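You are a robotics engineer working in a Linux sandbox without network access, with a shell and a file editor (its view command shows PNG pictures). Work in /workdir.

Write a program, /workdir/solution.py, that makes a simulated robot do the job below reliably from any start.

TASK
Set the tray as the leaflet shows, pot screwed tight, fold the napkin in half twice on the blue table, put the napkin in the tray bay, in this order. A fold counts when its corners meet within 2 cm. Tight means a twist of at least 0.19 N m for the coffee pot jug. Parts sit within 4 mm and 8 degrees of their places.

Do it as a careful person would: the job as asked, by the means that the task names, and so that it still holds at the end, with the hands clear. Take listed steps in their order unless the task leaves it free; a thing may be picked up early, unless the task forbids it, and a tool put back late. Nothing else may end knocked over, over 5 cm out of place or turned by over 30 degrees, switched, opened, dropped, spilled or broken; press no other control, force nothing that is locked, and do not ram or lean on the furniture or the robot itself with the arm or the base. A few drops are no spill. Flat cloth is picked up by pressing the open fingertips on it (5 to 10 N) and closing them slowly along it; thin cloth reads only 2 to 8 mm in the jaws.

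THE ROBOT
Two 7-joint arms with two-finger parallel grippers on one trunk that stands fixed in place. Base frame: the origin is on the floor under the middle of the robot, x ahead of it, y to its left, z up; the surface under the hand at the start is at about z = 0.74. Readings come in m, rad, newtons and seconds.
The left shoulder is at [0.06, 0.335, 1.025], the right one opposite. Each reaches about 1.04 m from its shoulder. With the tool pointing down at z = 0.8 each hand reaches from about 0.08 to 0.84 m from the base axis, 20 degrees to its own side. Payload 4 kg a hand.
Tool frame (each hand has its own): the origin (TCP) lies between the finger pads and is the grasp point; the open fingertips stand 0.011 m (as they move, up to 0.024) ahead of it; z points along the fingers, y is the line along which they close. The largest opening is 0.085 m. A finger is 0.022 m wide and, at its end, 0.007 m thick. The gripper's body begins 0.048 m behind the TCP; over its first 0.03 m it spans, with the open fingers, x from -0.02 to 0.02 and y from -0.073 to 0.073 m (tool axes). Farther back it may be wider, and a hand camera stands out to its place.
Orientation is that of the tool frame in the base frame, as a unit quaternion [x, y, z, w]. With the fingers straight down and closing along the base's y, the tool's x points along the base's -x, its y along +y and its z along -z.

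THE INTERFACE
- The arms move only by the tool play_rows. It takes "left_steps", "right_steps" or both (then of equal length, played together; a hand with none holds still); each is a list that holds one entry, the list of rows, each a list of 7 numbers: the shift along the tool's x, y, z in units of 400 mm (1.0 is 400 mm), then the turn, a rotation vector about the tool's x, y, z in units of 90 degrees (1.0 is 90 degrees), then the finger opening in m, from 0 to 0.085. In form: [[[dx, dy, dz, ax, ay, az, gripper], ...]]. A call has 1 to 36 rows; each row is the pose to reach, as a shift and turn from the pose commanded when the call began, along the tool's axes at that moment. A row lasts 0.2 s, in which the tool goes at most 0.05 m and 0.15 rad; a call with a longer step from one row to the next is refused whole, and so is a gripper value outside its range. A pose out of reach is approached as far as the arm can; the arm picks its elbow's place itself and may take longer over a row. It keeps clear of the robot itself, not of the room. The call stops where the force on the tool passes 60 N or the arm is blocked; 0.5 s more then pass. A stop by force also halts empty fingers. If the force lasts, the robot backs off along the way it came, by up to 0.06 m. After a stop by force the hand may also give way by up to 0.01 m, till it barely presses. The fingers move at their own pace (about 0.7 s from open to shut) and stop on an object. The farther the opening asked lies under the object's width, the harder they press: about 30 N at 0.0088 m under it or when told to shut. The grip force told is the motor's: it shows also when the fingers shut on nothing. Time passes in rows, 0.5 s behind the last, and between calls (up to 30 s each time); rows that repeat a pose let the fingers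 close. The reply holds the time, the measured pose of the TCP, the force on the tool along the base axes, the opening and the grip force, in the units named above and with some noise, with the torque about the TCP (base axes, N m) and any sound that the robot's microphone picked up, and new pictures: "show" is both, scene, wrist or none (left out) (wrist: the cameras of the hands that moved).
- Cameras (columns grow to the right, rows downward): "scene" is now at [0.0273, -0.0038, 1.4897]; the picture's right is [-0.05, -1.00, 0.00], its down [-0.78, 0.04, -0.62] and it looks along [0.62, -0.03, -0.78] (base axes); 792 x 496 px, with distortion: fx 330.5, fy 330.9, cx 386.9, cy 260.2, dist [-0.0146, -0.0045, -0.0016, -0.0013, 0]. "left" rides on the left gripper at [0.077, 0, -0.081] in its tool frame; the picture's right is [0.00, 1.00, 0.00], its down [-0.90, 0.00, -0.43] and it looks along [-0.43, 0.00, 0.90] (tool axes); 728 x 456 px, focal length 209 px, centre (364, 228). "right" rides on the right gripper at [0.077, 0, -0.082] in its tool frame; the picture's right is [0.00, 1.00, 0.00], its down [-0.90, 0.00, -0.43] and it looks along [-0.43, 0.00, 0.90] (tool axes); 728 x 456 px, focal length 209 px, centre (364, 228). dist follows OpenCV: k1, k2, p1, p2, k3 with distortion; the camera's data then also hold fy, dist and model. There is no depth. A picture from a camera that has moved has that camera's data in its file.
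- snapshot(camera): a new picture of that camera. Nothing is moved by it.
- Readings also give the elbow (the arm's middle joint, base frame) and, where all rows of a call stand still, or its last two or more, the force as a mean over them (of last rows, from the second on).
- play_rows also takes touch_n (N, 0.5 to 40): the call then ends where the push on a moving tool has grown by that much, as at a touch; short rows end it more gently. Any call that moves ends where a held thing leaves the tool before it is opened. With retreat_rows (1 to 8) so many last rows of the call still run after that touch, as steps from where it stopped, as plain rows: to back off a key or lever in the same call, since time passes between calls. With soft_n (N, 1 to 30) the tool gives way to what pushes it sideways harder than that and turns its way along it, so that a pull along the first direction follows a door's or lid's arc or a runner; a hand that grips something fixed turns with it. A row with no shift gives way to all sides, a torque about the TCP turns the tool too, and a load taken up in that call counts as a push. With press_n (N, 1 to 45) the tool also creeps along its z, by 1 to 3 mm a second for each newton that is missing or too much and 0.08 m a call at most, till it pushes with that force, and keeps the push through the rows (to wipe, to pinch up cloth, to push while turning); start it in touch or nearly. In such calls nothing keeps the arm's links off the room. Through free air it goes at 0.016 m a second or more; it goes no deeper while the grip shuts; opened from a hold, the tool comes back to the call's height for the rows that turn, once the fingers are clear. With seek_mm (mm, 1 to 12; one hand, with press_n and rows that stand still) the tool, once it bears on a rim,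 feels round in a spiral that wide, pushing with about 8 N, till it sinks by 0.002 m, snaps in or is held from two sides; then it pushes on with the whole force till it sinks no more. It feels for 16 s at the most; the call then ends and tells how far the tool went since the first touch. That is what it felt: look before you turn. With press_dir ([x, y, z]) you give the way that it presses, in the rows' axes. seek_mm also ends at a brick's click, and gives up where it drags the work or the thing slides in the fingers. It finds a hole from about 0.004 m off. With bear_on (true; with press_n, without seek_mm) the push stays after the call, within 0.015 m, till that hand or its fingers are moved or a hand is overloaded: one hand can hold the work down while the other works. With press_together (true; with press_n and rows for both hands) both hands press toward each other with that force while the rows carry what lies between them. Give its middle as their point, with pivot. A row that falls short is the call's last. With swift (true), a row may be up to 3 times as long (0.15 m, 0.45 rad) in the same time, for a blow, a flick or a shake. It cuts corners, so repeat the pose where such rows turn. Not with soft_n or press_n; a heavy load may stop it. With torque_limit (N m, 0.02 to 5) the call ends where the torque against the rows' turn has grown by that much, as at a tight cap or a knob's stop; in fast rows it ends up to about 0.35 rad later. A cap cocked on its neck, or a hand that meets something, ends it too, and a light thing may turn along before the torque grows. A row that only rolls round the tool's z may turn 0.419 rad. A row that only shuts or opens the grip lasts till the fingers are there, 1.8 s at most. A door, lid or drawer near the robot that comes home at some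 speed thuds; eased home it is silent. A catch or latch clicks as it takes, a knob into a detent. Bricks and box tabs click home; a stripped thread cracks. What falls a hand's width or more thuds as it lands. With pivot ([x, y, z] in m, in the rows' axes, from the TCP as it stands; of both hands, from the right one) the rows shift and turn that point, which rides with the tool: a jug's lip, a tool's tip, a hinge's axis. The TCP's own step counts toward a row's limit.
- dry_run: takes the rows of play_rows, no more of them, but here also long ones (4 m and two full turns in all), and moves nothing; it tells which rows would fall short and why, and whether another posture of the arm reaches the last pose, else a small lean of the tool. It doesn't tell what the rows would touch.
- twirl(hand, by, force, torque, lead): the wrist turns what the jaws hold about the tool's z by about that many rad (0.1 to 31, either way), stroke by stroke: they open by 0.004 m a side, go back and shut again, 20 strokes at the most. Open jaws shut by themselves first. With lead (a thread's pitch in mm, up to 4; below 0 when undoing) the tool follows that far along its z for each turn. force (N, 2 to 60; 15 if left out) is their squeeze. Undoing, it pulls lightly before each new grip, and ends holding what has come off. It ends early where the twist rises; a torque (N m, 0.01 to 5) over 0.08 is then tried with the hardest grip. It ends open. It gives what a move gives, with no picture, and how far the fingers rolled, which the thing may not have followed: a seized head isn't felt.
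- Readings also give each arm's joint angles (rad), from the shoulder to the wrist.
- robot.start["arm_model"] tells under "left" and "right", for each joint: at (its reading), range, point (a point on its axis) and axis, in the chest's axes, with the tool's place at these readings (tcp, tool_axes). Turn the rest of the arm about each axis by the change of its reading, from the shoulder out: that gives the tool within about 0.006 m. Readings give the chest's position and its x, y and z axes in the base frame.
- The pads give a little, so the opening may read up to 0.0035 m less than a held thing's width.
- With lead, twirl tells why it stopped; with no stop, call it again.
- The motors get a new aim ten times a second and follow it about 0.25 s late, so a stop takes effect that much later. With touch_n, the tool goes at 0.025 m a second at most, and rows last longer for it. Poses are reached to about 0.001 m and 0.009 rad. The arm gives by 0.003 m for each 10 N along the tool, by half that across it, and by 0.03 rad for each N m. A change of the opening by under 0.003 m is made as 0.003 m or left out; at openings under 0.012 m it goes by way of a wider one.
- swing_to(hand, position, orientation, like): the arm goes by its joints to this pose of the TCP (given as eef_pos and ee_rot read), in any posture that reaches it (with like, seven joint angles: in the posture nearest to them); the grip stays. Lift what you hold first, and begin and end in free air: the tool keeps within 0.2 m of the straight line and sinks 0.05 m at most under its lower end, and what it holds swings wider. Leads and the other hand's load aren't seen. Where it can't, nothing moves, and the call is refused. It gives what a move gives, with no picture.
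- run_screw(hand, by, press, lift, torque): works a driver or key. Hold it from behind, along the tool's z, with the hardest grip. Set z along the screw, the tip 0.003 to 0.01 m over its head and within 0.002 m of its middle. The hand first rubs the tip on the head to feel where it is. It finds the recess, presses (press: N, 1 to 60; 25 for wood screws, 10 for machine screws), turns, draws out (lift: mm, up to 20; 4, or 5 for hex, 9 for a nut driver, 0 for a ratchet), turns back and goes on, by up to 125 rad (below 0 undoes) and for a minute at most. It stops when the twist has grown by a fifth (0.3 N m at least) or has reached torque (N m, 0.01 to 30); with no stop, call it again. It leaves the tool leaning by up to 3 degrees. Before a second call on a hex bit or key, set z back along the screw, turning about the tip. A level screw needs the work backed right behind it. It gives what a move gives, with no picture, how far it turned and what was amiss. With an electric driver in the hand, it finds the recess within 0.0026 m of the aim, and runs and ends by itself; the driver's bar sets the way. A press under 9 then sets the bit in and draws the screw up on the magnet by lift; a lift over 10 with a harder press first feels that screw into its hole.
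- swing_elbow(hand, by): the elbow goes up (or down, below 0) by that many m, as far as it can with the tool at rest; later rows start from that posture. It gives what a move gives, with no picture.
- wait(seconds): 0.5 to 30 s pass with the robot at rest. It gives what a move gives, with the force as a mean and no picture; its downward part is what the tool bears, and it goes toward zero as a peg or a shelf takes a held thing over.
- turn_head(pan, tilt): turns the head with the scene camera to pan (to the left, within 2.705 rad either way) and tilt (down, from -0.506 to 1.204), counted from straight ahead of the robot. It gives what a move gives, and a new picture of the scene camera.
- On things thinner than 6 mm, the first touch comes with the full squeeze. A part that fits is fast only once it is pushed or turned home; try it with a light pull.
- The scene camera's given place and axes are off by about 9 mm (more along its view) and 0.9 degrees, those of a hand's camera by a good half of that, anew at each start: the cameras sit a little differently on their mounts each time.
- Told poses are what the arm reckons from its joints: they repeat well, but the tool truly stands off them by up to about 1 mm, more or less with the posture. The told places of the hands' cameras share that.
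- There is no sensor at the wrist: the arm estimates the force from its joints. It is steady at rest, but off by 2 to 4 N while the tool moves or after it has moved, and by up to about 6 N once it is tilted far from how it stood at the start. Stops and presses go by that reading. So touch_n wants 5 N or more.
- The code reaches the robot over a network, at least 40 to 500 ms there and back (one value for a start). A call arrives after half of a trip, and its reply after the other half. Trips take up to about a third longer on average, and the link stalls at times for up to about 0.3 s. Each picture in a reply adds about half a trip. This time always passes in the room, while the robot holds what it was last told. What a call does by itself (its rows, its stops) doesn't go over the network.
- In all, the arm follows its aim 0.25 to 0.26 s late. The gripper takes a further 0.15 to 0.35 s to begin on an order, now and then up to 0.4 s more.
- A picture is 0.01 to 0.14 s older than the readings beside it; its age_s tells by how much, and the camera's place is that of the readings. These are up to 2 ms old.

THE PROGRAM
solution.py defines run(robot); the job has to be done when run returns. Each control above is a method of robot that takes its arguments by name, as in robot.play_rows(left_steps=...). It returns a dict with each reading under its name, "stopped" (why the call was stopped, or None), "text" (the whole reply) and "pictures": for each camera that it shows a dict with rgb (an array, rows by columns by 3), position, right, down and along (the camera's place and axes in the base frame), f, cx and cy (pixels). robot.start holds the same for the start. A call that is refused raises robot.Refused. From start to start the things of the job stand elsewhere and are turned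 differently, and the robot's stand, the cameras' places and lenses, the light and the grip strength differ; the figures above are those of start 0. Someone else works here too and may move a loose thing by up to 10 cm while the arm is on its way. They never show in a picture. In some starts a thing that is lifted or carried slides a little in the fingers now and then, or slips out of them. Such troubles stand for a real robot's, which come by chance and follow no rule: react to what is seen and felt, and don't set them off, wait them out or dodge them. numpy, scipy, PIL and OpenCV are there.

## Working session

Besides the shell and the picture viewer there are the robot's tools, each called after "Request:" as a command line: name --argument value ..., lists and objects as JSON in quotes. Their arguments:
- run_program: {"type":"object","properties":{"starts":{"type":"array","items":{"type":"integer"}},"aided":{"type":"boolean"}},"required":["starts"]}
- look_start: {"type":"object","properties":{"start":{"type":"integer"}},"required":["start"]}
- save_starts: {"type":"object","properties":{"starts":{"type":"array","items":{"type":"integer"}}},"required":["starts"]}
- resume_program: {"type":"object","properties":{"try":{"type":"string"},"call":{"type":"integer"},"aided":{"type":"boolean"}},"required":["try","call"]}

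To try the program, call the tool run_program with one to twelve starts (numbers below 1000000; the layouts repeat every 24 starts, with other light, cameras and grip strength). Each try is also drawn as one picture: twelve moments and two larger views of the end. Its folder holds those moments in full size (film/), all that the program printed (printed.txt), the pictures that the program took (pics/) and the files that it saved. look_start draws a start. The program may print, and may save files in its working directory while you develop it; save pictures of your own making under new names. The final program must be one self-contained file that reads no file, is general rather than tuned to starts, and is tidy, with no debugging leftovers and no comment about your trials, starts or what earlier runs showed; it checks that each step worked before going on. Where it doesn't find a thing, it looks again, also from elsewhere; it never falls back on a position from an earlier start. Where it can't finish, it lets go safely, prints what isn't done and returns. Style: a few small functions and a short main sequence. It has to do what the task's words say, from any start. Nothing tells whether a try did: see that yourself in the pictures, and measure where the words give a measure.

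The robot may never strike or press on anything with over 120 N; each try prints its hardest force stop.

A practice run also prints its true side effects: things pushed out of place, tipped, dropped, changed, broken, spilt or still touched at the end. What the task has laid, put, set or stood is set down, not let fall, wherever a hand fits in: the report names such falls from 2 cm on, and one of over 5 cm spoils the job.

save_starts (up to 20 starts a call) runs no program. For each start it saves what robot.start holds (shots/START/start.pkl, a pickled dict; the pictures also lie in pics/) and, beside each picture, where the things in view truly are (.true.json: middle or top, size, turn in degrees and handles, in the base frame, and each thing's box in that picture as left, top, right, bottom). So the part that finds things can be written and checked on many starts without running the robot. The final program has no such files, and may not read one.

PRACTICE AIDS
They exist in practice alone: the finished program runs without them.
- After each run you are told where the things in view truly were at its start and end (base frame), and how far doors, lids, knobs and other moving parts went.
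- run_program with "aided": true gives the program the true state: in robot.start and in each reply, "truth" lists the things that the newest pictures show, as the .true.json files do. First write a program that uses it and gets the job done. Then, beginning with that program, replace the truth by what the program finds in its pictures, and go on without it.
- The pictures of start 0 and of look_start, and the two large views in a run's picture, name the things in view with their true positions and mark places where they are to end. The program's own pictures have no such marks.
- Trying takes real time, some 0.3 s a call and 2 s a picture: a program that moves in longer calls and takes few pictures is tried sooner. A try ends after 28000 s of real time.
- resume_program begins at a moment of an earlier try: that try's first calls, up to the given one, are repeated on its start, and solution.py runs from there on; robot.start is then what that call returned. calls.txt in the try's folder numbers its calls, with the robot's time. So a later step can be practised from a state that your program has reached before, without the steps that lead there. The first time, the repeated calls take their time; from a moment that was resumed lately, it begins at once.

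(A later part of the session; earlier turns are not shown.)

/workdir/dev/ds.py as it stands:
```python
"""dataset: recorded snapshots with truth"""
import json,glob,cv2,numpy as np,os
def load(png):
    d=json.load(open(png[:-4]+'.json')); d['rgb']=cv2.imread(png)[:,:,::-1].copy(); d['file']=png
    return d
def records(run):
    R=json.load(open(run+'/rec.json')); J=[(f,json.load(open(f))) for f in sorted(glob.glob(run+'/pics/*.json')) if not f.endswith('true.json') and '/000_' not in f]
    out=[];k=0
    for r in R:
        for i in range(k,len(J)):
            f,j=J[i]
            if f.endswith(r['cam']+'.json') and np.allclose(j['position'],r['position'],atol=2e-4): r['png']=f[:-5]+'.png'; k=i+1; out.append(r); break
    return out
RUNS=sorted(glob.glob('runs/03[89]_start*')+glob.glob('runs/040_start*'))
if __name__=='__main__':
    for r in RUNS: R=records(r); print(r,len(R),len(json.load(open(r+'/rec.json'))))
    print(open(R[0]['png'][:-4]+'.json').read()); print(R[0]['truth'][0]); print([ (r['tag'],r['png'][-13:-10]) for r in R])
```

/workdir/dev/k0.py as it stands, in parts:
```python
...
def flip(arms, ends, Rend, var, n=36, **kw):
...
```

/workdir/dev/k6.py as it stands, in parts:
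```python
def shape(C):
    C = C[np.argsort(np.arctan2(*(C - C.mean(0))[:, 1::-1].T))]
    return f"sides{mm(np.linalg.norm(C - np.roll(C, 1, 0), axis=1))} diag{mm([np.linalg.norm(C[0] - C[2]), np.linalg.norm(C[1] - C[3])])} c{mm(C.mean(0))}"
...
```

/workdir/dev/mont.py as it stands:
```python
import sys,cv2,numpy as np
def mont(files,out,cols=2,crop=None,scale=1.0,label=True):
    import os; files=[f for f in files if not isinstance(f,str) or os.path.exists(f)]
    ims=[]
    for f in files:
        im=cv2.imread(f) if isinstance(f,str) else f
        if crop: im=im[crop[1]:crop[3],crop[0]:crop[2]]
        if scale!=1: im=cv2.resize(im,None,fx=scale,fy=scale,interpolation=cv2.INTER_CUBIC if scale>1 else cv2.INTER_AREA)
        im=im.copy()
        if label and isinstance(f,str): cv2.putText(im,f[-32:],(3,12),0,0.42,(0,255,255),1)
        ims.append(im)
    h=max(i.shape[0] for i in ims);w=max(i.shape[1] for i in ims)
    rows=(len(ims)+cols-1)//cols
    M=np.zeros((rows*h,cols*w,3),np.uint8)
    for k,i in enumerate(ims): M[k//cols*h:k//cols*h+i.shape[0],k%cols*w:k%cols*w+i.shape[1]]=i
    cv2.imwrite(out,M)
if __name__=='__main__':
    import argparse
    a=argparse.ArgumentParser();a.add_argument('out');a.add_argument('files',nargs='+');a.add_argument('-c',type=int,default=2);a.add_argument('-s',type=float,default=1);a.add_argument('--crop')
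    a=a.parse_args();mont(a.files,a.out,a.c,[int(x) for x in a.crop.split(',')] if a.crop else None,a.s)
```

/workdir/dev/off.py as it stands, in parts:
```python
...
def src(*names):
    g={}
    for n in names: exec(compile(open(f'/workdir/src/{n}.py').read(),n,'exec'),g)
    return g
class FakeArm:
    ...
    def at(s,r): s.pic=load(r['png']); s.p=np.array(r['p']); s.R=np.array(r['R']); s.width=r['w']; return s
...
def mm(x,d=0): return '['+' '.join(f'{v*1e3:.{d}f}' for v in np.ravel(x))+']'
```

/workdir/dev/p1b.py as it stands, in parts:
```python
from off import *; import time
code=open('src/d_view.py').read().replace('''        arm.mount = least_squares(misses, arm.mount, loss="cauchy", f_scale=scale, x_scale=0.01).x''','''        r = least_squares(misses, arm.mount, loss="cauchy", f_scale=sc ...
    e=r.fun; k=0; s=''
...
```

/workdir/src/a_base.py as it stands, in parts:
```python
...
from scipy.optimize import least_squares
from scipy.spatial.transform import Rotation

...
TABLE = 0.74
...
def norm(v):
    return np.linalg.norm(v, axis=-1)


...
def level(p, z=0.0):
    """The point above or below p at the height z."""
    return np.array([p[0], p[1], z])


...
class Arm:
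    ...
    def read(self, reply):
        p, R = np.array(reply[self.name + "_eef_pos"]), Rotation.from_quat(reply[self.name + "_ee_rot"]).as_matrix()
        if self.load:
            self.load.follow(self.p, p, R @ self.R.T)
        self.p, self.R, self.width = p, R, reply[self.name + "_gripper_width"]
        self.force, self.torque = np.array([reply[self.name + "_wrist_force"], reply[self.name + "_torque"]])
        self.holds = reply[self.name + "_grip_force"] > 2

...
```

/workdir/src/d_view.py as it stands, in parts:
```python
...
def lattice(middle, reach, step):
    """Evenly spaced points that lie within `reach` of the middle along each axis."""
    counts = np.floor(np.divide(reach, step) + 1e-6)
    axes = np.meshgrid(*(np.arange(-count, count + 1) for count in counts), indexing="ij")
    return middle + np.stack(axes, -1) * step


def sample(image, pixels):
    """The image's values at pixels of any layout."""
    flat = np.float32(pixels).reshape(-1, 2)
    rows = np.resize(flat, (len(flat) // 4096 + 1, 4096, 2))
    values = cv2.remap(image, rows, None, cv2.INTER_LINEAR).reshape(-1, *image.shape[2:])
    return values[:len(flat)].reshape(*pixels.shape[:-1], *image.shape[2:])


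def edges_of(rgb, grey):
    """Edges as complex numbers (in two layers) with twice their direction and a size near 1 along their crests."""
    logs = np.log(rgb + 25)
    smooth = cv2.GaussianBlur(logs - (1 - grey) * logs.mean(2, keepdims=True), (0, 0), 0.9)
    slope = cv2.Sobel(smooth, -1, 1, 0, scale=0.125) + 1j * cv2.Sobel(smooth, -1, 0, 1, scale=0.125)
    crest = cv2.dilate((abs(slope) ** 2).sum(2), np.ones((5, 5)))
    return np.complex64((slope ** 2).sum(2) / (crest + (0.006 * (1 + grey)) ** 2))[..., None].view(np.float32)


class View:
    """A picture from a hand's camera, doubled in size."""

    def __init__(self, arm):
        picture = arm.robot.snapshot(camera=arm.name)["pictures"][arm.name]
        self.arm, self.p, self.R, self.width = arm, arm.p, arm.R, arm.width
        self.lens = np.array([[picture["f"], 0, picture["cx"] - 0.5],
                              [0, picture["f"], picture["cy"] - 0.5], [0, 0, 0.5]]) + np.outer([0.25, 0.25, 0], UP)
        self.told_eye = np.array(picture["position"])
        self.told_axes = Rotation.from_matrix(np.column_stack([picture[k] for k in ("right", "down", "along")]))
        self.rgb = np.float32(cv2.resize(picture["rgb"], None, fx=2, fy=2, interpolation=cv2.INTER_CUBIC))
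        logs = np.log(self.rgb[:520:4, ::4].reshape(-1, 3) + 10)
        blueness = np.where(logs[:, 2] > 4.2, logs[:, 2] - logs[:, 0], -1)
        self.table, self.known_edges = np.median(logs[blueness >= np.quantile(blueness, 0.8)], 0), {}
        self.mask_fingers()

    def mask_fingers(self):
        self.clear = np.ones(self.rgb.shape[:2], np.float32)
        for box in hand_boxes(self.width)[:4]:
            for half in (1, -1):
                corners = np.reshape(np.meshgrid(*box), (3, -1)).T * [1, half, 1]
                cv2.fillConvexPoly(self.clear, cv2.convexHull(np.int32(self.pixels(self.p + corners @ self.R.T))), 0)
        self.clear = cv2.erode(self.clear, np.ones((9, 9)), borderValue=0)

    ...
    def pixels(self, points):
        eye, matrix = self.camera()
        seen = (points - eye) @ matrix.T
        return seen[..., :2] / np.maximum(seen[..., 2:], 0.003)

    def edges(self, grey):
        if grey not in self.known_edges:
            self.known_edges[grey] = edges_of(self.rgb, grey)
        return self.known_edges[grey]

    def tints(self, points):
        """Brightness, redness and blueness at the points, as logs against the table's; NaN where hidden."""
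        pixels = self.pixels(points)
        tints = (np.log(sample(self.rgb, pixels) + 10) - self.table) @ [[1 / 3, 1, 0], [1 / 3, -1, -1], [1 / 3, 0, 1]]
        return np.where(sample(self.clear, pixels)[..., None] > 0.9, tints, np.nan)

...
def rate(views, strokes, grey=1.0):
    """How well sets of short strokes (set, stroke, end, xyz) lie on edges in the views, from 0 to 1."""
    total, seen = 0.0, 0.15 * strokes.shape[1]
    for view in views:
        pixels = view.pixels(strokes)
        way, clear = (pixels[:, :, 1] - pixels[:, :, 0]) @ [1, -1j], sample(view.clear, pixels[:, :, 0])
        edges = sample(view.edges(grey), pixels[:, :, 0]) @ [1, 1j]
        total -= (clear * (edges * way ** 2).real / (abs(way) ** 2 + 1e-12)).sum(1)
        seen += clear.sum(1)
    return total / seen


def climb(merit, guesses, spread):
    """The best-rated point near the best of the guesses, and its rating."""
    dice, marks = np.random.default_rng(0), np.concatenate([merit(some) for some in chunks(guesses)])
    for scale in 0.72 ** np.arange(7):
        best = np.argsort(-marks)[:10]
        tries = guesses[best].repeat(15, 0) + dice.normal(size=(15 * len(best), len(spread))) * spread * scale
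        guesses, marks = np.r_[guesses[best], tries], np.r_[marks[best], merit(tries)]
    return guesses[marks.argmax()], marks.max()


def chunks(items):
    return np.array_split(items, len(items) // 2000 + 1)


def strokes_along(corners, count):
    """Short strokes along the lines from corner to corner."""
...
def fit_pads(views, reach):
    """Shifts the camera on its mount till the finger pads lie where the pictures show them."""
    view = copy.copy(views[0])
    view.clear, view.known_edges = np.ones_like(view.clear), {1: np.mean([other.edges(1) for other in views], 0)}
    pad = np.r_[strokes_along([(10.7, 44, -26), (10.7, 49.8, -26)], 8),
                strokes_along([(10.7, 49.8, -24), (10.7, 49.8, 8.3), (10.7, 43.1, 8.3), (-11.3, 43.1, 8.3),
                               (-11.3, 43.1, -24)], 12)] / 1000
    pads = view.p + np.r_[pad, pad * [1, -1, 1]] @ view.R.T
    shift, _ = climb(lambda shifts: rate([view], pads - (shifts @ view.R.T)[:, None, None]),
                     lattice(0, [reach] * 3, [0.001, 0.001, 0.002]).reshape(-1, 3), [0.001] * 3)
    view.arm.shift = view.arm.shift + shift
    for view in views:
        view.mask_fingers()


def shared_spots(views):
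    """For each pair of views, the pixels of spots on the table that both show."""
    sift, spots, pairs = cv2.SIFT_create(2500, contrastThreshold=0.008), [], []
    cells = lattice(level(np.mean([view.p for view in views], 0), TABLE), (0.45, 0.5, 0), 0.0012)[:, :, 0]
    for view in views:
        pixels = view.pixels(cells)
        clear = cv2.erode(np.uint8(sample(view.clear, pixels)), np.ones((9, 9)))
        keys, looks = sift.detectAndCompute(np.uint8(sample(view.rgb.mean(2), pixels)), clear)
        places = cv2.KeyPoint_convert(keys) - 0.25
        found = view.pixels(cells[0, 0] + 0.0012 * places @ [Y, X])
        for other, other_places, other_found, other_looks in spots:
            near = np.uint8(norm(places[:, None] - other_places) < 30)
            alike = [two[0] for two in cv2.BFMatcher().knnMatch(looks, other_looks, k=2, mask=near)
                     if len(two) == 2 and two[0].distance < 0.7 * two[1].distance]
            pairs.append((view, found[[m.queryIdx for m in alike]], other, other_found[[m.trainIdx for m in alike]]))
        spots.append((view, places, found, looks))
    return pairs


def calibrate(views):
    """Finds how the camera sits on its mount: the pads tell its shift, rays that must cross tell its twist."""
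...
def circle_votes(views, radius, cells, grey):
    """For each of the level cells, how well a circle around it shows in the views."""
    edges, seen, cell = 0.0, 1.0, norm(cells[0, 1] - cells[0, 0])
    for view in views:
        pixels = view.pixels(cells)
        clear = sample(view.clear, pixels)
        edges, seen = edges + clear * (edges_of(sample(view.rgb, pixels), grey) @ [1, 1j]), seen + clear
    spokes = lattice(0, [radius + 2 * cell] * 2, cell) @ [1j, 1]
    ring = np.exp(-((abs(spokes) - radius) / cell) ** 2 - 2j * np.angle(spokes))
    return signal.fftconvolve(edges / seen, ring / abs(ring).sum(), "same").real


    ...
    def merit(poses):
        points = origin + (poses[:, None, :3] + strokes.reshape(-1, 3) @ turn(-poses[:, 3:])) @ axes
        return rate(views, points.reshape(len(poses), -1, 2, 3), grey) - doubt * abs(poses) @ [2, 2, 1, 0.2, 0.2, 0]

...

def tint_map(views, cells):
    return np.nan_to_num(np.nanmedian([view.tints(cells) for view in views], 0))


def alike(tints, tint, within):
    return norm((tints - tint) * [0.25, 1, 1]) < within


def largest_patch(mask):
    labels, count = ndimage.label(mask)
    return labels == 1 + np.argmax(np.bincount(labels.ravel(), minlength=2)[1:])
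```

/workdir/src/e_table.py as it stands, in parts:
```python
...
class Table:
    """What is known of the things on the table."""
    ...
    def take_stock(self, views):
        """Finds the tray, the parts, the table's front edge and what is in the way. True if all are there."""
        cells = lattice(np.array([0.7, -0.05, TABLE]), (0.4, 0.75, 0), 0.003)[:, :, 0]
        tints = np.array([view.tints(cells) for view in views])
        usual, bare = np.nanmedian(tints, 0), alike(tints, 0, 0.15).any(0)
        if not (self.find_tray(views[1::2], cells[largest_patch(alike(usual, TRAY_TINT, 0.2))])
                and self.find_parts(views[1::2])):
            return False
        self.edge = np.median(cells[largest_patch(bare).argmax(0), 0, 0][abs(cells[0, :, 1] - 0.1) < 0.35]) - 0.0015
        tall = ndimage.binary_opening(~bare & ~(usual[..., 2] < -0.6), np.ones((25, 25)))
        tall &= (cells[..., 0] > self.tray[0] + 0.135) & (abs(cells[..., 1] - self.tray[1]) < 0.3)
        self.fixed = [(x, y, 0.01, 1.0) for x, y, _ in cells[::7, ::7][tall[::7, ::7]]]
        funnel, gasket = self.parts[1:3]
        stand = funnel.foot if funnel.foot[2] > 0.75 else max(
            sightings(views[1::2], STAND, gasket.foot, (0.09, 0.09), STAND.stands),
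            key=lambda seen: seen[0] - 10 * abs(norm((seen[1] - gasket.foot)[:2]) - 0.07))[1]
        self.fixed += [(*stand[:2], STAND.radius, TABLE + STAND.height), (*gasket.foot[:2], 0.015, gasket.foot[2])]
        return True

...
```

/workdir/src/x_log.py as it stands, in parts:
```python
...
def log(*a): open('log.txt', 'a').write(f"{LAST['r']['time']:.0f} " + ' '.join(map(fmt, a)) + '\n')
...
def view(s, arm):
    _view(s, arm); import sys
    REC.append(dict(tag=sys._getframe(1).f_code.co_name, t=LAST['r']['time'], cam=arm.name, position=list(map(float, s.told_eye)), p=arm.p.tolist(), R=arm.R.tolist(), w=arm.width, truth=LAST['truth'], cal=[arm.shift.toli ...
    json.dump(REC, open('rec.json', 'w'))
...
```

```bash
cd /workdir; grep -h -E "ERR" runs/041_start{97,98,100,101}/log.txt | awk '{$1=""; print}' | sed 's/tray \[[^]]*\]$//' | sort -s -k2,3 | cut -c1-120 | grep -v "find_held" | head -90; grep -h -E "down|NOT OK|search" runs/041_start{97,98,100,101}/log.txt | sort -s -k2,3 | cut -c1-150
```

```text
 ERR find boiler [0.7 -0 0] tilt 0 0 true-tray [115 323 -5.5] 
 ERR find boiler [0.3 -0.1 1] tilt 0 0 true-tray [52 138 0.5] 
 ERR find boiler [0.2 1.3 0] tilt 0 0 true-tray [83 323 -5.5] 
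 ERR find boiler [-0 1.3 -0.1] tilt 0 1 true-tray [52 137 1.5] 
 ERR find boiler [-1.7 -0.2 0] tilt 0 0 true-tray [82 275 -5.5] 
 ERR find boiler [-0.6 0.3 2] tilt 0 0 true-tray [52 138 0.5] 
 ERR find boiler [0.7 -0.7 0] tilt 0 0 true-tray [80 275 -5.5] 
 ERR find boiler [0.7 0.1 0.5] tilt 0 0 true-tray [52 138 0.5] 
 ERR find bowl lid [1 0.2 0] tilt 0 0 true-tray [-82 317 -5.5] 
 ERR find bowl lid [0.2 0.7 -0.2] tilt 0 0 true-tray [67 63 29.5] 
 ERR find bowl lid [0.2 1.4 0] tilt 0 0 true-tray [-98 340 -5.5] 
 ERR find bowl lid [0.3 1.7 0.6] tilt 0 0 true-tray [65 64 29.5] 
 ERR find bowl lid [0.2 0.3 0] tilt 0 0 true-tray [-16 343 -5.5] 
 ERR find bowl lid [-0.1 0.9 0.4] tilt 0 0 true-tray [65 62 29.5] 
 ERR find bowl lid [0.5 -1 0] tilt 0 0 true-tray [-72 338 -5.5] 
 ERR find bowl lid [0.9 -0.2 -0.8] tilt 0 0 true-tray [67 63 29.5] 
 ERR find cup [0 -0.7 0] tilt 0 0 true-tray [-171 -94 -5.5] 
 ERR find cup [0.5 -0 0.6] tilt 0 0 true-tray [-61 148 0.5] 
 ERR find cup [0.4 -0.4 0] tilt 0 0 true-tray [-178 -181 -5.5] 
 ERR find cup [0.3 0.5 0.6] tilt 0 0 true-tray [-61 68 0.5] 
 ERR find cup [0 1.6 0] tilt 0 0 true-tray [-196 -75 -5.5] 
 ERR find cup [-0 0.9 0.3] tilt 0 0 true-tray [-62 149 0.5] 
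 ERR find cup [-0.6 -0.8 0] tilt 0 0 true-tray [-201 -146 -5.5] 
 ERR find cup [-0.3 1.2 0.1] tilt 0 0 true-tray [-61 68 0.5] 
 ERR find cup [-1 -0.2 0] tilt 0 0 true-tray [-213 -134 -5.5] 
 ERR find cup [-1 0.2 0.9] tilt 0 0 true-tray [-61 148 0.5] 
 ERR find cup [-1.6 -0.3 0] tilt 0 0 true-tray [-191 -301 -5.5] 
 ERR find cup [-0.6 0.7 1.7] tilt 0 0 true-tray [-62 69 0.5] 
 ERR find cup [0.6 -0.4 -0.5] tilt 0 0 true-tray [-210 -210 -5.5] 
 ERR find cup [0.3 -0.5 -0.5] tilt 0 0 true-tray [-210 -210 -5.5] 
 ERR find cup [0.2 -0.1 -0.5] tilt 0 0 true-tray [-61 148 0.5] 
 ERR find cup [0.2 0.5 0] tilt 0 0 true-tray [-148 -280 -5.5] 
 ERR find cup [0.5 0.3 -0.6] tilt 0 0 true-tray [-61 68 0.5] 
 ERR find funnel [0.4 -0 -0] tilt 0 0 true-tray [-193 90 9] 
 ERR find funnel [1.1 -0.3 2.9] tilt 0 0 true-tray [52 139 17] 
 ERR find funnel [-0.1 0.8 -0.5] tilt 0 0 true-tray [-175 83 -5] 
 ERR find funnel [0.8 0.5 0.8] tilt 0 0 true-tray [52 138 17] 
 ERR find funnel [-0.8 -0.4 -0.5] tilt 0 0 true-tray [-97 267 -5] 
 ERR find funnel [-0 0.8 2.7] tilt 0 0 true-tray [51 137 17] 
 ERR find funnel [0.4 -0.7 -0] tilt 0 0 true-tray [-195 106 9] 
 ERR find funnel [1 -0.8 -0.2] tilt 0 0 true-tray [52 139 17] 
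 ERR find gasket [0.1 0.2 0] tilt 0 0 true-tray [-198 20 13.5] 
 ERR find gasket [0.8 0.2 1.3] tilt 0 0 true-tray [52 139 63.5] 
 ERR find gasket [-0.2 1.5 0] tilt 0 0 true-tray [-210 6 13.5] 
 ERR find gasket [-0.8 0.9 -0.1] tilt 0 1 true-tray [54 139 64.5] 
 ERR find gasket [-2.3 -0.6 0] tilt 0 0 true-tray [-163 -51 13.5] 
 ERR find gasket [-1.3 -0.3 1.9] tilt 0 0 true-tray [53 138 63.5] 
 ERR find gasket [0.8 -0.6 0] tilt 0 0 true-tray [-190 36 13.5] 
 ERR find gasket [0.2 -0.2 0.4] tilt 0 0 true-tray [53 138 63.5] 
 ERR find jug [0.6 -0 0] tilt 0 0 true-tray [-199 193.3 -5.5] tray [0.5 0.1 0] handle 4 4
 ERR find jug [1.1 0.3 -0.4] tilt 0 0 true-tray [52.1 138 62.5] tray [0.4 -0.2 0] handle -6 -6
 ERR find jug [0.4 -0.5 0.3] tilt 0 0 true-tray [52.3 138.6 57.5] tray [0.4 -0.2 0] handle 15 14
 ERR find jug [0.3 -0.5 -0.5] tilt 0 0 true-tray [52.2 138.7 57.5] tray [0.4 -0.2 0] handle -28 -28
 ERR find jug [-0.7 -1 -0.5] tilt 0 0 true-tray [54 138 57.5] tray [0.4 -0.2 0] handle 0 0
 ERR find jug [-0.1 0.6 0] tilt 0 0 true-tray [-188.9 215.2 -5.5] tray [-0.1 1.1 0] handle -155 -155
 ERR find jug [-0.3 0.6 -1.3] tilt 0 0 true-tray [52 137.9 62.5] tray [0 1.8 0] handle -175 -175
 ERR find jug [0.8 0.2 0.6] tilt 0 0 true-tray [51.9 137.5 57.5] tray [0 1.8 0] handle -119 -153
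 ERR find jug [0.3 1.6 -0.5] tilt 0 0 true-tray [52.6 139.1 57.5] tray [0 1.8 0] handle 163 163
 ERR find jug [0.5 0.8 -0.5] tilt 0 0 true-tray [52.1 138.8 57.5] tray [0 1.8 0] handle 6 7
 ERR find jug [-1.4 -0.4 0] tilt 0 0 true-tray [-202.8 215.1 -5.5] tray [-1 0.1 0] handle -115 -115
 ERR find jug [-1.6 0.7 0.3] tilt 0 0 true-tray [52.1 137.1 62.5] tray [-1 -2.2 0] handle -135 -135
 ERR find jug [0.7 1.7 1.9] tilt 0 0 true-tray [50.7 137.3 57.5] tray [-1 -2.2 0] handle 142 -112
 ERR find jug [0.2 -1.8 1.3] tilt 0 0 true-tray [51.5 139.3 57.5] tray [-1 -2.2 0] handle -161 -161
 ERR find jug [-1.4 -0.2 -0.5] tilt 0 0 true-tray [51.3 139.3 57.5] tray [-1 -2.2 0] handle 159 158
 ERR find jug [-2.3 -0.5 -0.5] tilt 0 0 true-tray [52 138.5 57.5] tray [-1 -2.2 0] handle 3 3
 ERR find jug [1.2 -0.9 0] tilt 0 0 true-tray [-208.3 234.2 -5.5] tray [0.7 0.1 0] handle 101 100
 ERR find jug [0.7 -0 -0.6] tilt 0 0 true-tray [52 138.3 62.5] tray [0.6 0.2 0] handle 60 60
 ERR find jug [-0 -0.1 -0.4] tilt 0 0 true-tray [53.4 138.1 57.5] tray [0.6 0.2 0] handle 80 81
 ERR find jug [1.4 -0.3 -0.5] tilt 0 0 true-tray [52.1 138.8 57.5] tray [0.6 0.2 0] handle 38 38
 ERR find jug [1 0.1 -0.5] tilt 0 0 true-tray [52 138.2 57.5] tray [0.6 0.2 0] handle -1 -1
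 ERR find pot lid [0.1 0 0] tilt 0 0 true-tray [14 289 -5.5] 
 ERR find pot lid [0.4 0 -0.3] tilt 0 0 true-tray [53 137 121.5] 
 ERR find pot lid [-0 1.3 0] tilt 0 0 true-tray [-20 270 -5.5] 
 ERR find pot lid [0.5 1.3 0.2] tilt 0 0 true-tray [52 139 121.5] 
 ERR find pot lid [-1.2 0.4 0] tilt 0 0 true-tray [-15 267 -5.5] 
 ERR find pot lid [0 0.6 1.5] tilt 0 0 true-tray [50 137 121.5] 
 ERR find pot lid [0.8 -0.4 0] tilt 0 0 true-tray [-17 253 -5.5] 
 ERR find pot lid [0.8 0.1 -0.5] tilt 0 0 true-tray [52 139 121.5] 
 ERR find sugar bowl [0.8 0.1 0] tilt 0 0 true-tray [-185 289 -5.5] 
 ERR find sugar bowl [0.3 0.5 -0.2] tilt 0 0 true-tray [66 63 0.5] 
 ERR find sugar bowl [0.6 1.2 0] tilt 0 0 true-tray [-173 319 -5.5] 
 ERR find sugar bowl [0.7 1.2 -0.5] tilt 0 0 true-tray [65 63 0.5] 
 ERR find sugar bowl [-0.9 -0.1 0] tilt 0 0 true-tray [-218 329 -5.5] 
 ERR find sugar bowl [-0.4 -0.1 0.2] tilt 0 0 true-tray [65 63 0.5] 
 ERR find sugar bowl [0.5 -1 0] tilt 0 0 true-tray [227 303 -5.5] 
 ERR find sugar bowl [1.8 -0.7 -2.5] tilt 0 0 true-tray [66 64 0.5] 
 ERR search cup [0.6 -0.4 -0.5] tilt 0 0 true-tray [-210 -210 -5.5] 
376     ERR search cup [0.6 -0.4 -0.5] tilt 0 0 true-tray [-210 -210 -5.5] tray [1.9 0.1 0]
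376   search cup 0.6024 [0.411 -0.56 0.74]
428   search jug -0.1609 [0.632 -0.116 0.746]
444   search jug -0.1602 [0.624 -0.171 0.74]
444   search jug -0.1525 [0.592 -0.184 0.746]
460   search jug -0.1679 [0.575 -0.046 0.746]
522   search jug -0.155 [0.579 -0.148 0.74]
538   search jug -0.1544 [0.578 -0.149 0.74]
449   search jug -0.1316 [0.58 -0.201 0.74]
463   search jug -0.145 [0.581 -0.201 0.74]
259 NOT OK right [-1.2 0.4 -16] [0.25 1.09 -0.27 0.59 0.25 1.44 -0.12] None
440 NOT OK right [3 -14.1 -1.7] [0.92 1.12 1.78 0.6 1.67 -1.95 -3.06] None
252 NOT OK right [0.1 -1.8 -14.4] [0.3 1.07 -0.39 0.67 0.35 1.46 0.22] None
288 NOT OK right [-2.3 2 -13.6] [0.18 0.93 -0.24 0.94 0.19 1.3 -1.03] None
308 NOT OK right [0.3 -0.6 -14.4] [0.11 0.96 -0.4 0.92 0.33 1.32 -0.06] None
534 NOT OK right [2.7 -13.4 -0.9] [0.87 1.1 1.75 0.6 1.71 -2.05 -3.06] None
253 NOT OK right [0.5 -1.4 -14] [0.02 0.94 -0.43 0.97 0.36 1.31 0.17] None
55 down boiler high 0.0012 F [-1.7 1.1 0.1] True
60 down boiler high -0.0036 F [-0.6 -1.5 3.3] True
62 down boiler high 0.0015 F [0.1 -0.5 -0.9] True
50 down boiler high 0.0003 F [-0.3 0.4 -0.1] True
356 down bowl lid high -0.0013 F [-1.6 -1.5 7.1] True
366 down bowl lid high -0.0014 F [0.5 -0.3 0.4] True
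438 down bowl lid high 0.001 F [-0.7 -0.1 1.8] True
356 down bowl lid high -0.0003 F [-0.7 0.6 0] True
384 down cup high 0.0016 F [-2.1 -1.3 5.6] True
411 down cup high 0.0011 F [-2.3 -0.6 3.9] True
394 down cup high 0.0011 F [1.9 -2.2 0.8] True
425 down cup high 0.0001 F [1.5 -0.5 -1.7] True
470 down cup high 0.0024 F [-1.2 1.4 2.1] True
502 down cup high 0.0021 F [-1.8 -1.1 2.1] True
401 down cup high 0.0004 F [0.3 0.7 0] True
433 down cup high 0.0002 F [0.9 1 0.4] True
85 down funnel high 0.0036 F [-0.4 1 3.7] True
92 down funnel high 0.0036 F [-1.1 -1.8 3.1] True
100 down funnel high 0.0035 F [-0.5 0.3 3.3] True
90 down funnel high 0.003 F [-1 -2.1 1.2] True
95 down funnel high 0.0044 F [-1.4 0.1 1.6] True
103 down funnel high 0.0044 F [-0.5 0.8 1.6] True
112 down funnel high 0.0042 F [-0.4 -1.3 0.7] True
80 down funnel high 0.0037 F [-0.2 0.2 0.3] True
87 down funnel high 0.0035 F [-1.2 -0.8 0.4] True
94 down funnel high 0.0037 F [-0.2 0 0.3] True
128 down gasket high -0.0006 F [-2.6 0 5.5] True
122 down gasket high -0.002 F [-1.4 -0.2 3] True
147 down gasket high 0.0003 F [0 -1.3 0] True
127 down gasket high -0.001 F [-1 -0.3 3.8] True
155 down jug high 0.0001 F [-1.6 -0.8 2.7] True
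150 down jug high -0.0001 F [-0.8 -0.7 1] True
178 down jug high 0.0019 F [-0.8 -0.1 2.1] True
157 down jug high 0.0001 F [-0.7 0.7 -0.8] True
299 down pot lid high 0.0017 F [-1.5 0.3 2.7] True
307 down pot lid high 0.0008 F [0.9 -1.4 0] True
364 down pot lid high 0.0019 F [0.9 -1.3 1.9] True
292 down pot lid high 0.0002 F [-0.8 0.2 -0.6] True
328 down sugar bowl high 0.0017 F [-1.8 0.3 4.8] True
338 down sugar bowl high -0.0019 F [-1 -0.8 0.6] True
396 down sugar bowl high 0.0032 F [1.3 0.9 1.9] True
406 down sugar bowl high 0.0026 F [-0.2 2.1 2] True
326 down sugar bowl high -0.0024 F [-0.7 -1.2 3.7] True
```

View /workdir/runs/041_start96/film.png

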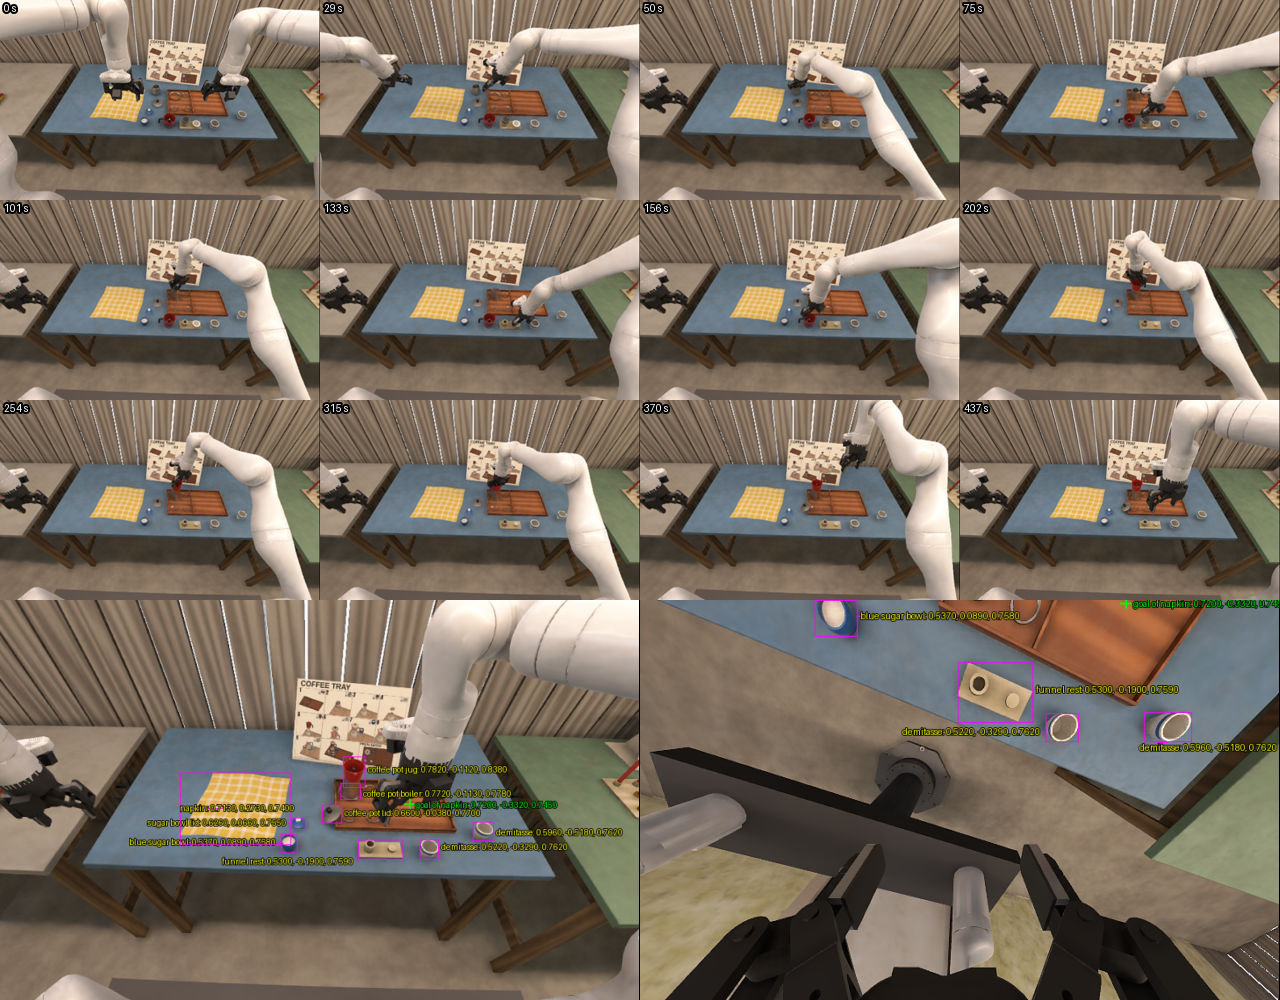

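```bash
cd /workdir; cat /sys/fs/cgroup/memory.events /sys/fs/cgroup/memory.peak /sys/fs/cgroup/memory.max 2>&1 | head; dmesg 2>/dev/null | tail -3; free -m
cat > dev/q4.py <<'E'
from off import *; import time,resource
G=src('a_base','b_kinds','c_plan','d_view','e_table'); G['log']=lambda *a:None; globals().update(G)
t0=time.time()
def mem(t): print(t,resource.getrusage(0).ru_maxrss//1024,'MB',round(time.time()-t0,1),flush=True)
run=sys.argv[1]; A={n:FakeArm(n) for n in('left','right')}; R=[r for r in records(run) if r['tag']=='survey']; mem('start')
V=[View(A[r['cam']].at(r)) for r in R]; mem('views'); calibrate(V[::2]); calibrate(V[1::2]); mem('cal'); print(mm(A['right'].shift,1),mm(A['right'].twist,1))
T=Table.__new__(Table); print(T.take_stock(V)); mem('stock'); print([mm(p.foot) for p in T.parts])
E
python dev/q4.py runs/041_start99
```

```text
cat: /sys/fs/cgroup/memory.events: No such file or directory
cat: /sys/fs/cgroup/memory.peak: No such file or directory
cat: /sys/fs/cgroup/memory.max: No such file or directory
               total        used        free      shared  buff/cache   available
Mem:            3984         333        3613          13         260        3651
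Swap:              0           0           0
start 114 MB 0.0
views 376 MB 0.4
cal 679 MB 8.7
[-1.6 -1.3 -0.7] [7.1 -5.2 0.4]
True
stock 817 MB 17.4
['[829 -127 740]', '[520 -388 754]', '[512 -458 759]', '[530 -211 740]', '[722 -94 740]', '[548 -74 740]', '[625 -128 740]', '[537 -553 740]', '[642 -683 740]']
```

```bash
cd /workdir; python - <<'E'
s=open('src/d_view.py').read()
a=s.index('def sample'); b=s.index('class View')
s=s[:a]+'''def sample(image, pixels):
    """The image's values at pixels of any layout."""
    flat = np.float32(pixels).reshape(-1, 2)
    rows = np.resize(flat, (len(flat) // 1024 + 1, 1024, 2))
    values = cv2.remap(image, rows, None, cv2.INTER_LINEAR).reshape(-1, *image.shape[2:])
    return np.float32(values[:len(flat)].reshape(*pixels.shape[:-1], *image.shape[2:]))


def edges_of(rgb, grey):
    """Edges as complex numbers with twice their direction and a size near 1 along their crests."""
    logs = cv2.GaussianBlur(np.log(rgb + np.float32(25)), (0, 0), 0.9)
    shade, edges, strength = (1 - grey) * logs.mean(2), 0, 0
    for layer in cv2.split(logs):
        slope = cv2.Sobel(layer - shade, -1, 1, 0, scale=0.125) + 1j * cv2.Sobel(layer - shade, -1, 0, 1, scale=0.125)
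        edges, strength = edges + slope ** 2, strength + abs(slope) ** 2
    return edges / (cv2.dilate(strength, np.ones((5, 5))) + (0.006 * (1 + grey)) ** 2)


'''+s[b:]
s=s.replace('self.rgb = np.float32(cv2.resize(picture["rgb"], None, fx=2, fy=2, interpolation=cv2.INTER_CUBIC))','self.rgb = cv2.resize(picture["rgb"], None, fx=2, fy=2, interpolation=cv2.INTER_CUBIC)[:760]')
s=s.replace("reshape(-1, 3) + 10)\n        blueness","reshape(-1, 3) + 10.0)\n        blueness")
s=s.replace("np.ones(self.rgb.shape[:2], np.float32)","np.ones(self.rgb.shape[:2], np.uint8)")
s=s.replace("""            self.known_edges[grey] = edges_of(self.rgb, grey)
""","""            self.known_edges[grey] = np.uint8(128.5 + 127 * edges_of(self.rgb, grey)[..., None].view(np.float32))
""").replace("""    def edges(self, grey):
""","""    def edges(self, grey):
        \"\"\"The picture's edges, packed into two layers of bytes.\"\"\"
""")
s=s.replace("edges = sample(view.edges(grey), pixels[:, :, 0]) @ [1, 1j]","edges = (sample(view.edges(grey), pixels[:, :, 0]) - 128) @ [1, 1j] / 127")
s=s.replace("(edges_of(sample(view.rgb, pixels), grey) @ [1, 1j])","edges_of(sample(view.rgb, pixels), grey)")
s=s.replace("""    view.clear, view.known_edges = np.ones_like(view.clear), {1: np.mean([other.edges(1) for other in views], 0)}
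""","""    view.clear = np.ones_like(view.clear)
    view.known_edges = {1: sum(np.float32(other.edges(1)) for other in views) / len(views)}
""")
s=s.replace("""    dice, marks = np.random.default_rng(0), np.concatenate([merit(some) for some in chunks(guesses)])
""","""    dice = np.random.default_rng(0)
    marks = np.concatenate([merit(guesses[first:first + 200]) for first in range(0, len(guesses), 200)])
""").replace('''def chunks(items):
    return np.array_split(items, len(items) // 2000 + 1)


''','')
s=s.replace("np.uint8(sample(view.rgb.mean(2), pixels))","np.uint8(sample(view.rgb, pixels).mean(2))")
s=s.replace("(0.45, 0.5, 0), 0.0012)","(0.39, 0.45, 0), 0.0015)").replace("cells[0, 0] + 0.0012 *","cells[0, 0] + 0.0015 *").replace("other_places) < 30)","other_places) < 24)")
s=s.replace("near = np.uint8(norm(places[:, None] - other_places) < 24)","near = np.uint8(distance.cdist(places, other_places) < 24)").replace("SIFT_create(2500","SIFT_create(2000")
s=s.replace("lattice(level(np.mean([view.p for view in views], 0), TABLE)","lattice(level(np.mean([view.p for view in views], 0), TABLE) + 0.12 * X")
s=s.replace("""        return np.where(sample(self.clear, pixels)[..., None] > 0.9, tints, np.nan)""","""        return np.where(sample(self.clear, pixels)[..., None] > 0, np.float32(tints), np.nan)""")
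s=s.replace('''def tint_map(views, cells):
    return np.nan_to_num(np.nanmedian([view.tints(cells) for view in views], 0))


''','').replace("    labels, count = ndimage.label(mask)\n","    labels = ndimage.label(mask)[0]\n")
open('src/d_view.py','w').write(s)
s=open('src/a_base.py').read().replace("from scipy.spatial.transform","from scipy.spatial import distance\nfrom scipy.spatial.transform"); open('src/a_base.py','w').write(s)
s=open('src/e_table.py').read()
s=s.replace("""        tints = np.array([view.tints(cells) for view in views])
        usual, bare = np.nanmedian(tints, 0), alike(tints, 0, 0.15).any(0)
""","""        tints = [view.tints(cells) for view in views]
        usual, bare = np.nanmedian(tints[1::2], 0), np.any([alike(seen, 0, 0.15) for seen in tints], 0)
""")
open('src/e_table.py','w').write(s)
E
python dev/q4.py runs/041_start99; python dev/q4.py runs/041_start100; python - <<'E'
import json
for n in (99,100): print(json.load(open(f'/workdir/runs/041_start{n}/rec.json'))[-1]['cal'])
E
```

```text
start 114 MB 0.0
views 184 MB 0.2
cal 316 MB 4.2
[-1.6 -1.3 -0.7] [6.9 -5.4 0.5]
True
stock 365 MB 10.2
['[829 -127 740]', '[520 -388 754]', '[512 -458 759]', '[530 -211 740]', '[722 -95 740]', '[548 -75 740]', '[625 -129 740]', '[537 -553 740]', '[642 -683 740]']
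start 115 MB 0.0
views 185 MB 0.2
cal 306 MB 3.9
[0.7 4.2 -3.7] [-8.6 1.5 -10.1]
True
stock 366 MB 9.3
['[700 -25 740]', '[521 -33 740]', '[454 -351 759]', '[415 -85 740]', '[603 -33 740]', '[400 30 740]', '[602 44 740]', '[405 -434 740]', '[426 -602 740]']
[[0.0, 0.0, 0.0], [0.0, 0.0, 0.0]]
[[0.0006914436669299782, 0.0041904320180913245, -0.0037379036003304636], [-0.008523116766048331, 0.0022906482231245316, -0.010686742351731645]]
```

```bash
cd /workdir
ls -d runs/037*; ls runs/037_start*/pics | head -30; cat runs/037_start*/printed.txt | head -60
```

```text
runs/037_start19
runs/037_start27
runs/037_start29
runs/037_start3
runs/037_start43
runs/037_start5
runs/037_start51
runs/037_start53
runs/037_start67
runs/037_start91
runs/037_start19/pics:
000_left.json
000_left.png
000_right.json
000_right.png
000_scene.json
000_scene.png
004_scene.json
004_scene.png
013_scene.json
013_scene.png
021_left.json
021_left.png
021_right.json
021_right.png
026_left.json
026_left.png
031_right.json
031_right.png
032_right.json
032_right.png
034_scene.json
034_scene.png
035_scene.json
035_scene.png
042_right.json
042_right.png

runs/037_start27/pics:
000_left.json
F1 w=[19 19] [7 -6 -4][5 -7 -3] top=0.76
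VAR 0 overhang [24 31 25 30]
scoop [19]
flipped [19 19] S=48 a[6 -10 -5 10] b[7 -1 -7 2] lower moved [-2 4]
S=23 a[-3 -4 2 5] b[0 6 0 -5] 0.762 overhang [34 35 29 26] [753 736 734 754]
scoop [36]
hang [36] S=15 a[-3 1 3 -1] b[0 7 -2 -5] [1046 1039 1033 1047]
bay S=11 a[-4 0 4 -1] b[2 6 -4 -4] 0.772 [-85 -80 748]
F1 w=[21 36] [3 -5 -4][7 -6 -1] top=0.761
VAR 0 overhang [30 33 23 30]
scoop [21]
flipped [21 21] S=49 a[6 -10 -8 11] b[4 0 -5 0] lower moved [-5 6]
S=15 a[-2 -3 -1 7] b[-3 4 -1 -1] 0.776 overhang [35 36 34 26] [733 734 731 744]
scoop [31]
SHORT right [3 3 -7] [ 0.15  0.92 -1.43  1.25  1.17  1.32  0.92]
hang [29] S=12 a[-2 -1 2 1] b[-2 6 1 -4] [1047 1041 1036 1041]
bay S=13 a[-6 -2 1 6] b[-2 2 -1 1] 0.782 [-86 -79 748]
F1 w=[21 32] [5 -4 -5][5 -6 -4] top=0.759
VAR 0 overhang [26 31 25 30]
scoop [21]
flipped [21 21] S=48 a[5 -9 -6 10] b[4 -1 -5 1] lower moved [-2 5]
S=13 a[-2 -3 0 6] b[-3 5 1 -2] 0.772 overhang [31 32 29 23] [737 739 735 745]
scoop [32]
hang [32] S=14 a[-3 1 2 0] b[-3 7 0 -4] [1045 1035 1032 1039]
bay S=15 a[-9 0 3 5] b[-3 4 1 -2] 0.768 [-85 -73 748]
F1 w=[19 19] [-3 -7 -7][7 -10 -2] top=0.759
VAR 0 overhang [30 27 24 31]
scoop [29]
flipped [19 19] S=60 a[8 -9 -13 14] b[16 -13 -15 12] lower moved [-5 -5]
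S=44 a[-8 2 3 2] b[10 -2 -5 -4] 0.76 overhang [45 35 34 35] [756 725 716 754]
F1 w=[24 32] [4 -5 -4][4 -7 -2] top=0.76
VAR 1 overhang [29 33 24 28]
scoop [20]
flipped [27 20] S=49 a[5 -9 -6 10] b[10 -6 -8 5] lower moved [-2 -2]
S=15 a[-4 -2 0 5] b[-2 2 0 1] 0.762 overhang [34 32 30 25] [732 732 732 743]
scoop [32]
hang [27] S=20 a[-4 1 3 0] b[2 3 -2 -2] [1049 1039 1031 1042]
bay S=17 a[-10 -1 6 4] b[1 -1 -2 3] 0.788 [-85 -76 748]
F1 w=[28 36] [4 -5 -5][6 -6 -3] top=0.76
VAR 0 overhang [27 31 24 30]
scoop [24]
flipped [20 24] S=45 a[10 -13 -10 11] b[10 -4 -9 3] lower moved [-5 8]
S=20 a[4 -6 -4 7] b[-8 6 2 0] 0.765 overhang [25 35 33 22] [747 739 736 752]
scoop [36]
hang [32] S=21 a[-1 0 0 1] b[-11 10 4 -3] [1043 1037 1035 1039]
bay S=23 a[-6 0 0 5] b[-12 10 7 -4] 0.771 [-81 -77 750]
F1 w=[29 35] [3 -4 -5][5 -5 -2] top=0.761
VAR 1 overhang [28 31 24 29]
scoop [19]
flipped [32 24] S=48 a[2 -7 -4 8] b[8 -7 -8 7] lower moved [1 -5]
S=12 a[1 -4 -2 5] b[-6 3 0 2] 0.769 overhang [25 29 27 21] [739 738 734 744]
scoop [35]
hang [32] S=14 a[-2 0 1 1] b[-6 6 2 -2] [1041 1034 1032 1034]
bay S=12 a[-5 -1 2 5] b[-4 3 0 1] 0.778 [-77 -75 748]
F1 w=[19 19] [3 -6 -6][5 -7 -3] top=0.76
VAR 0 overhang [28 31 25 30]
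SHORT right [-3 -5 -24] [ 0.98  1.22 -0.75  1.22  1.53  1.13  2.79]
SHORT right [3 5 23] [ 1.02  1.15 -0.76  1.27  1.48  1.17  2.77]
scoop [0]
flipped [19 0] S=126 a[58 -46 -46 35] b[33 -32 -37 36] lower moved [-8 20]
```

```bash
cd /workdir; rm -f v/m.png; python dev/mont.py v/m.png runs/037_start19/pics/026_left.png runs/037_start27/pics/026_left.png runs/037_start29/pics/026_left.png runs/037_start43/pics/026_left.png runs/037_start19/pics/042_right.png runs/037_start43/pics/042_right.png -c 2 -s 1.3 --crop 100,0,628,330
```

```text
(no output)
```

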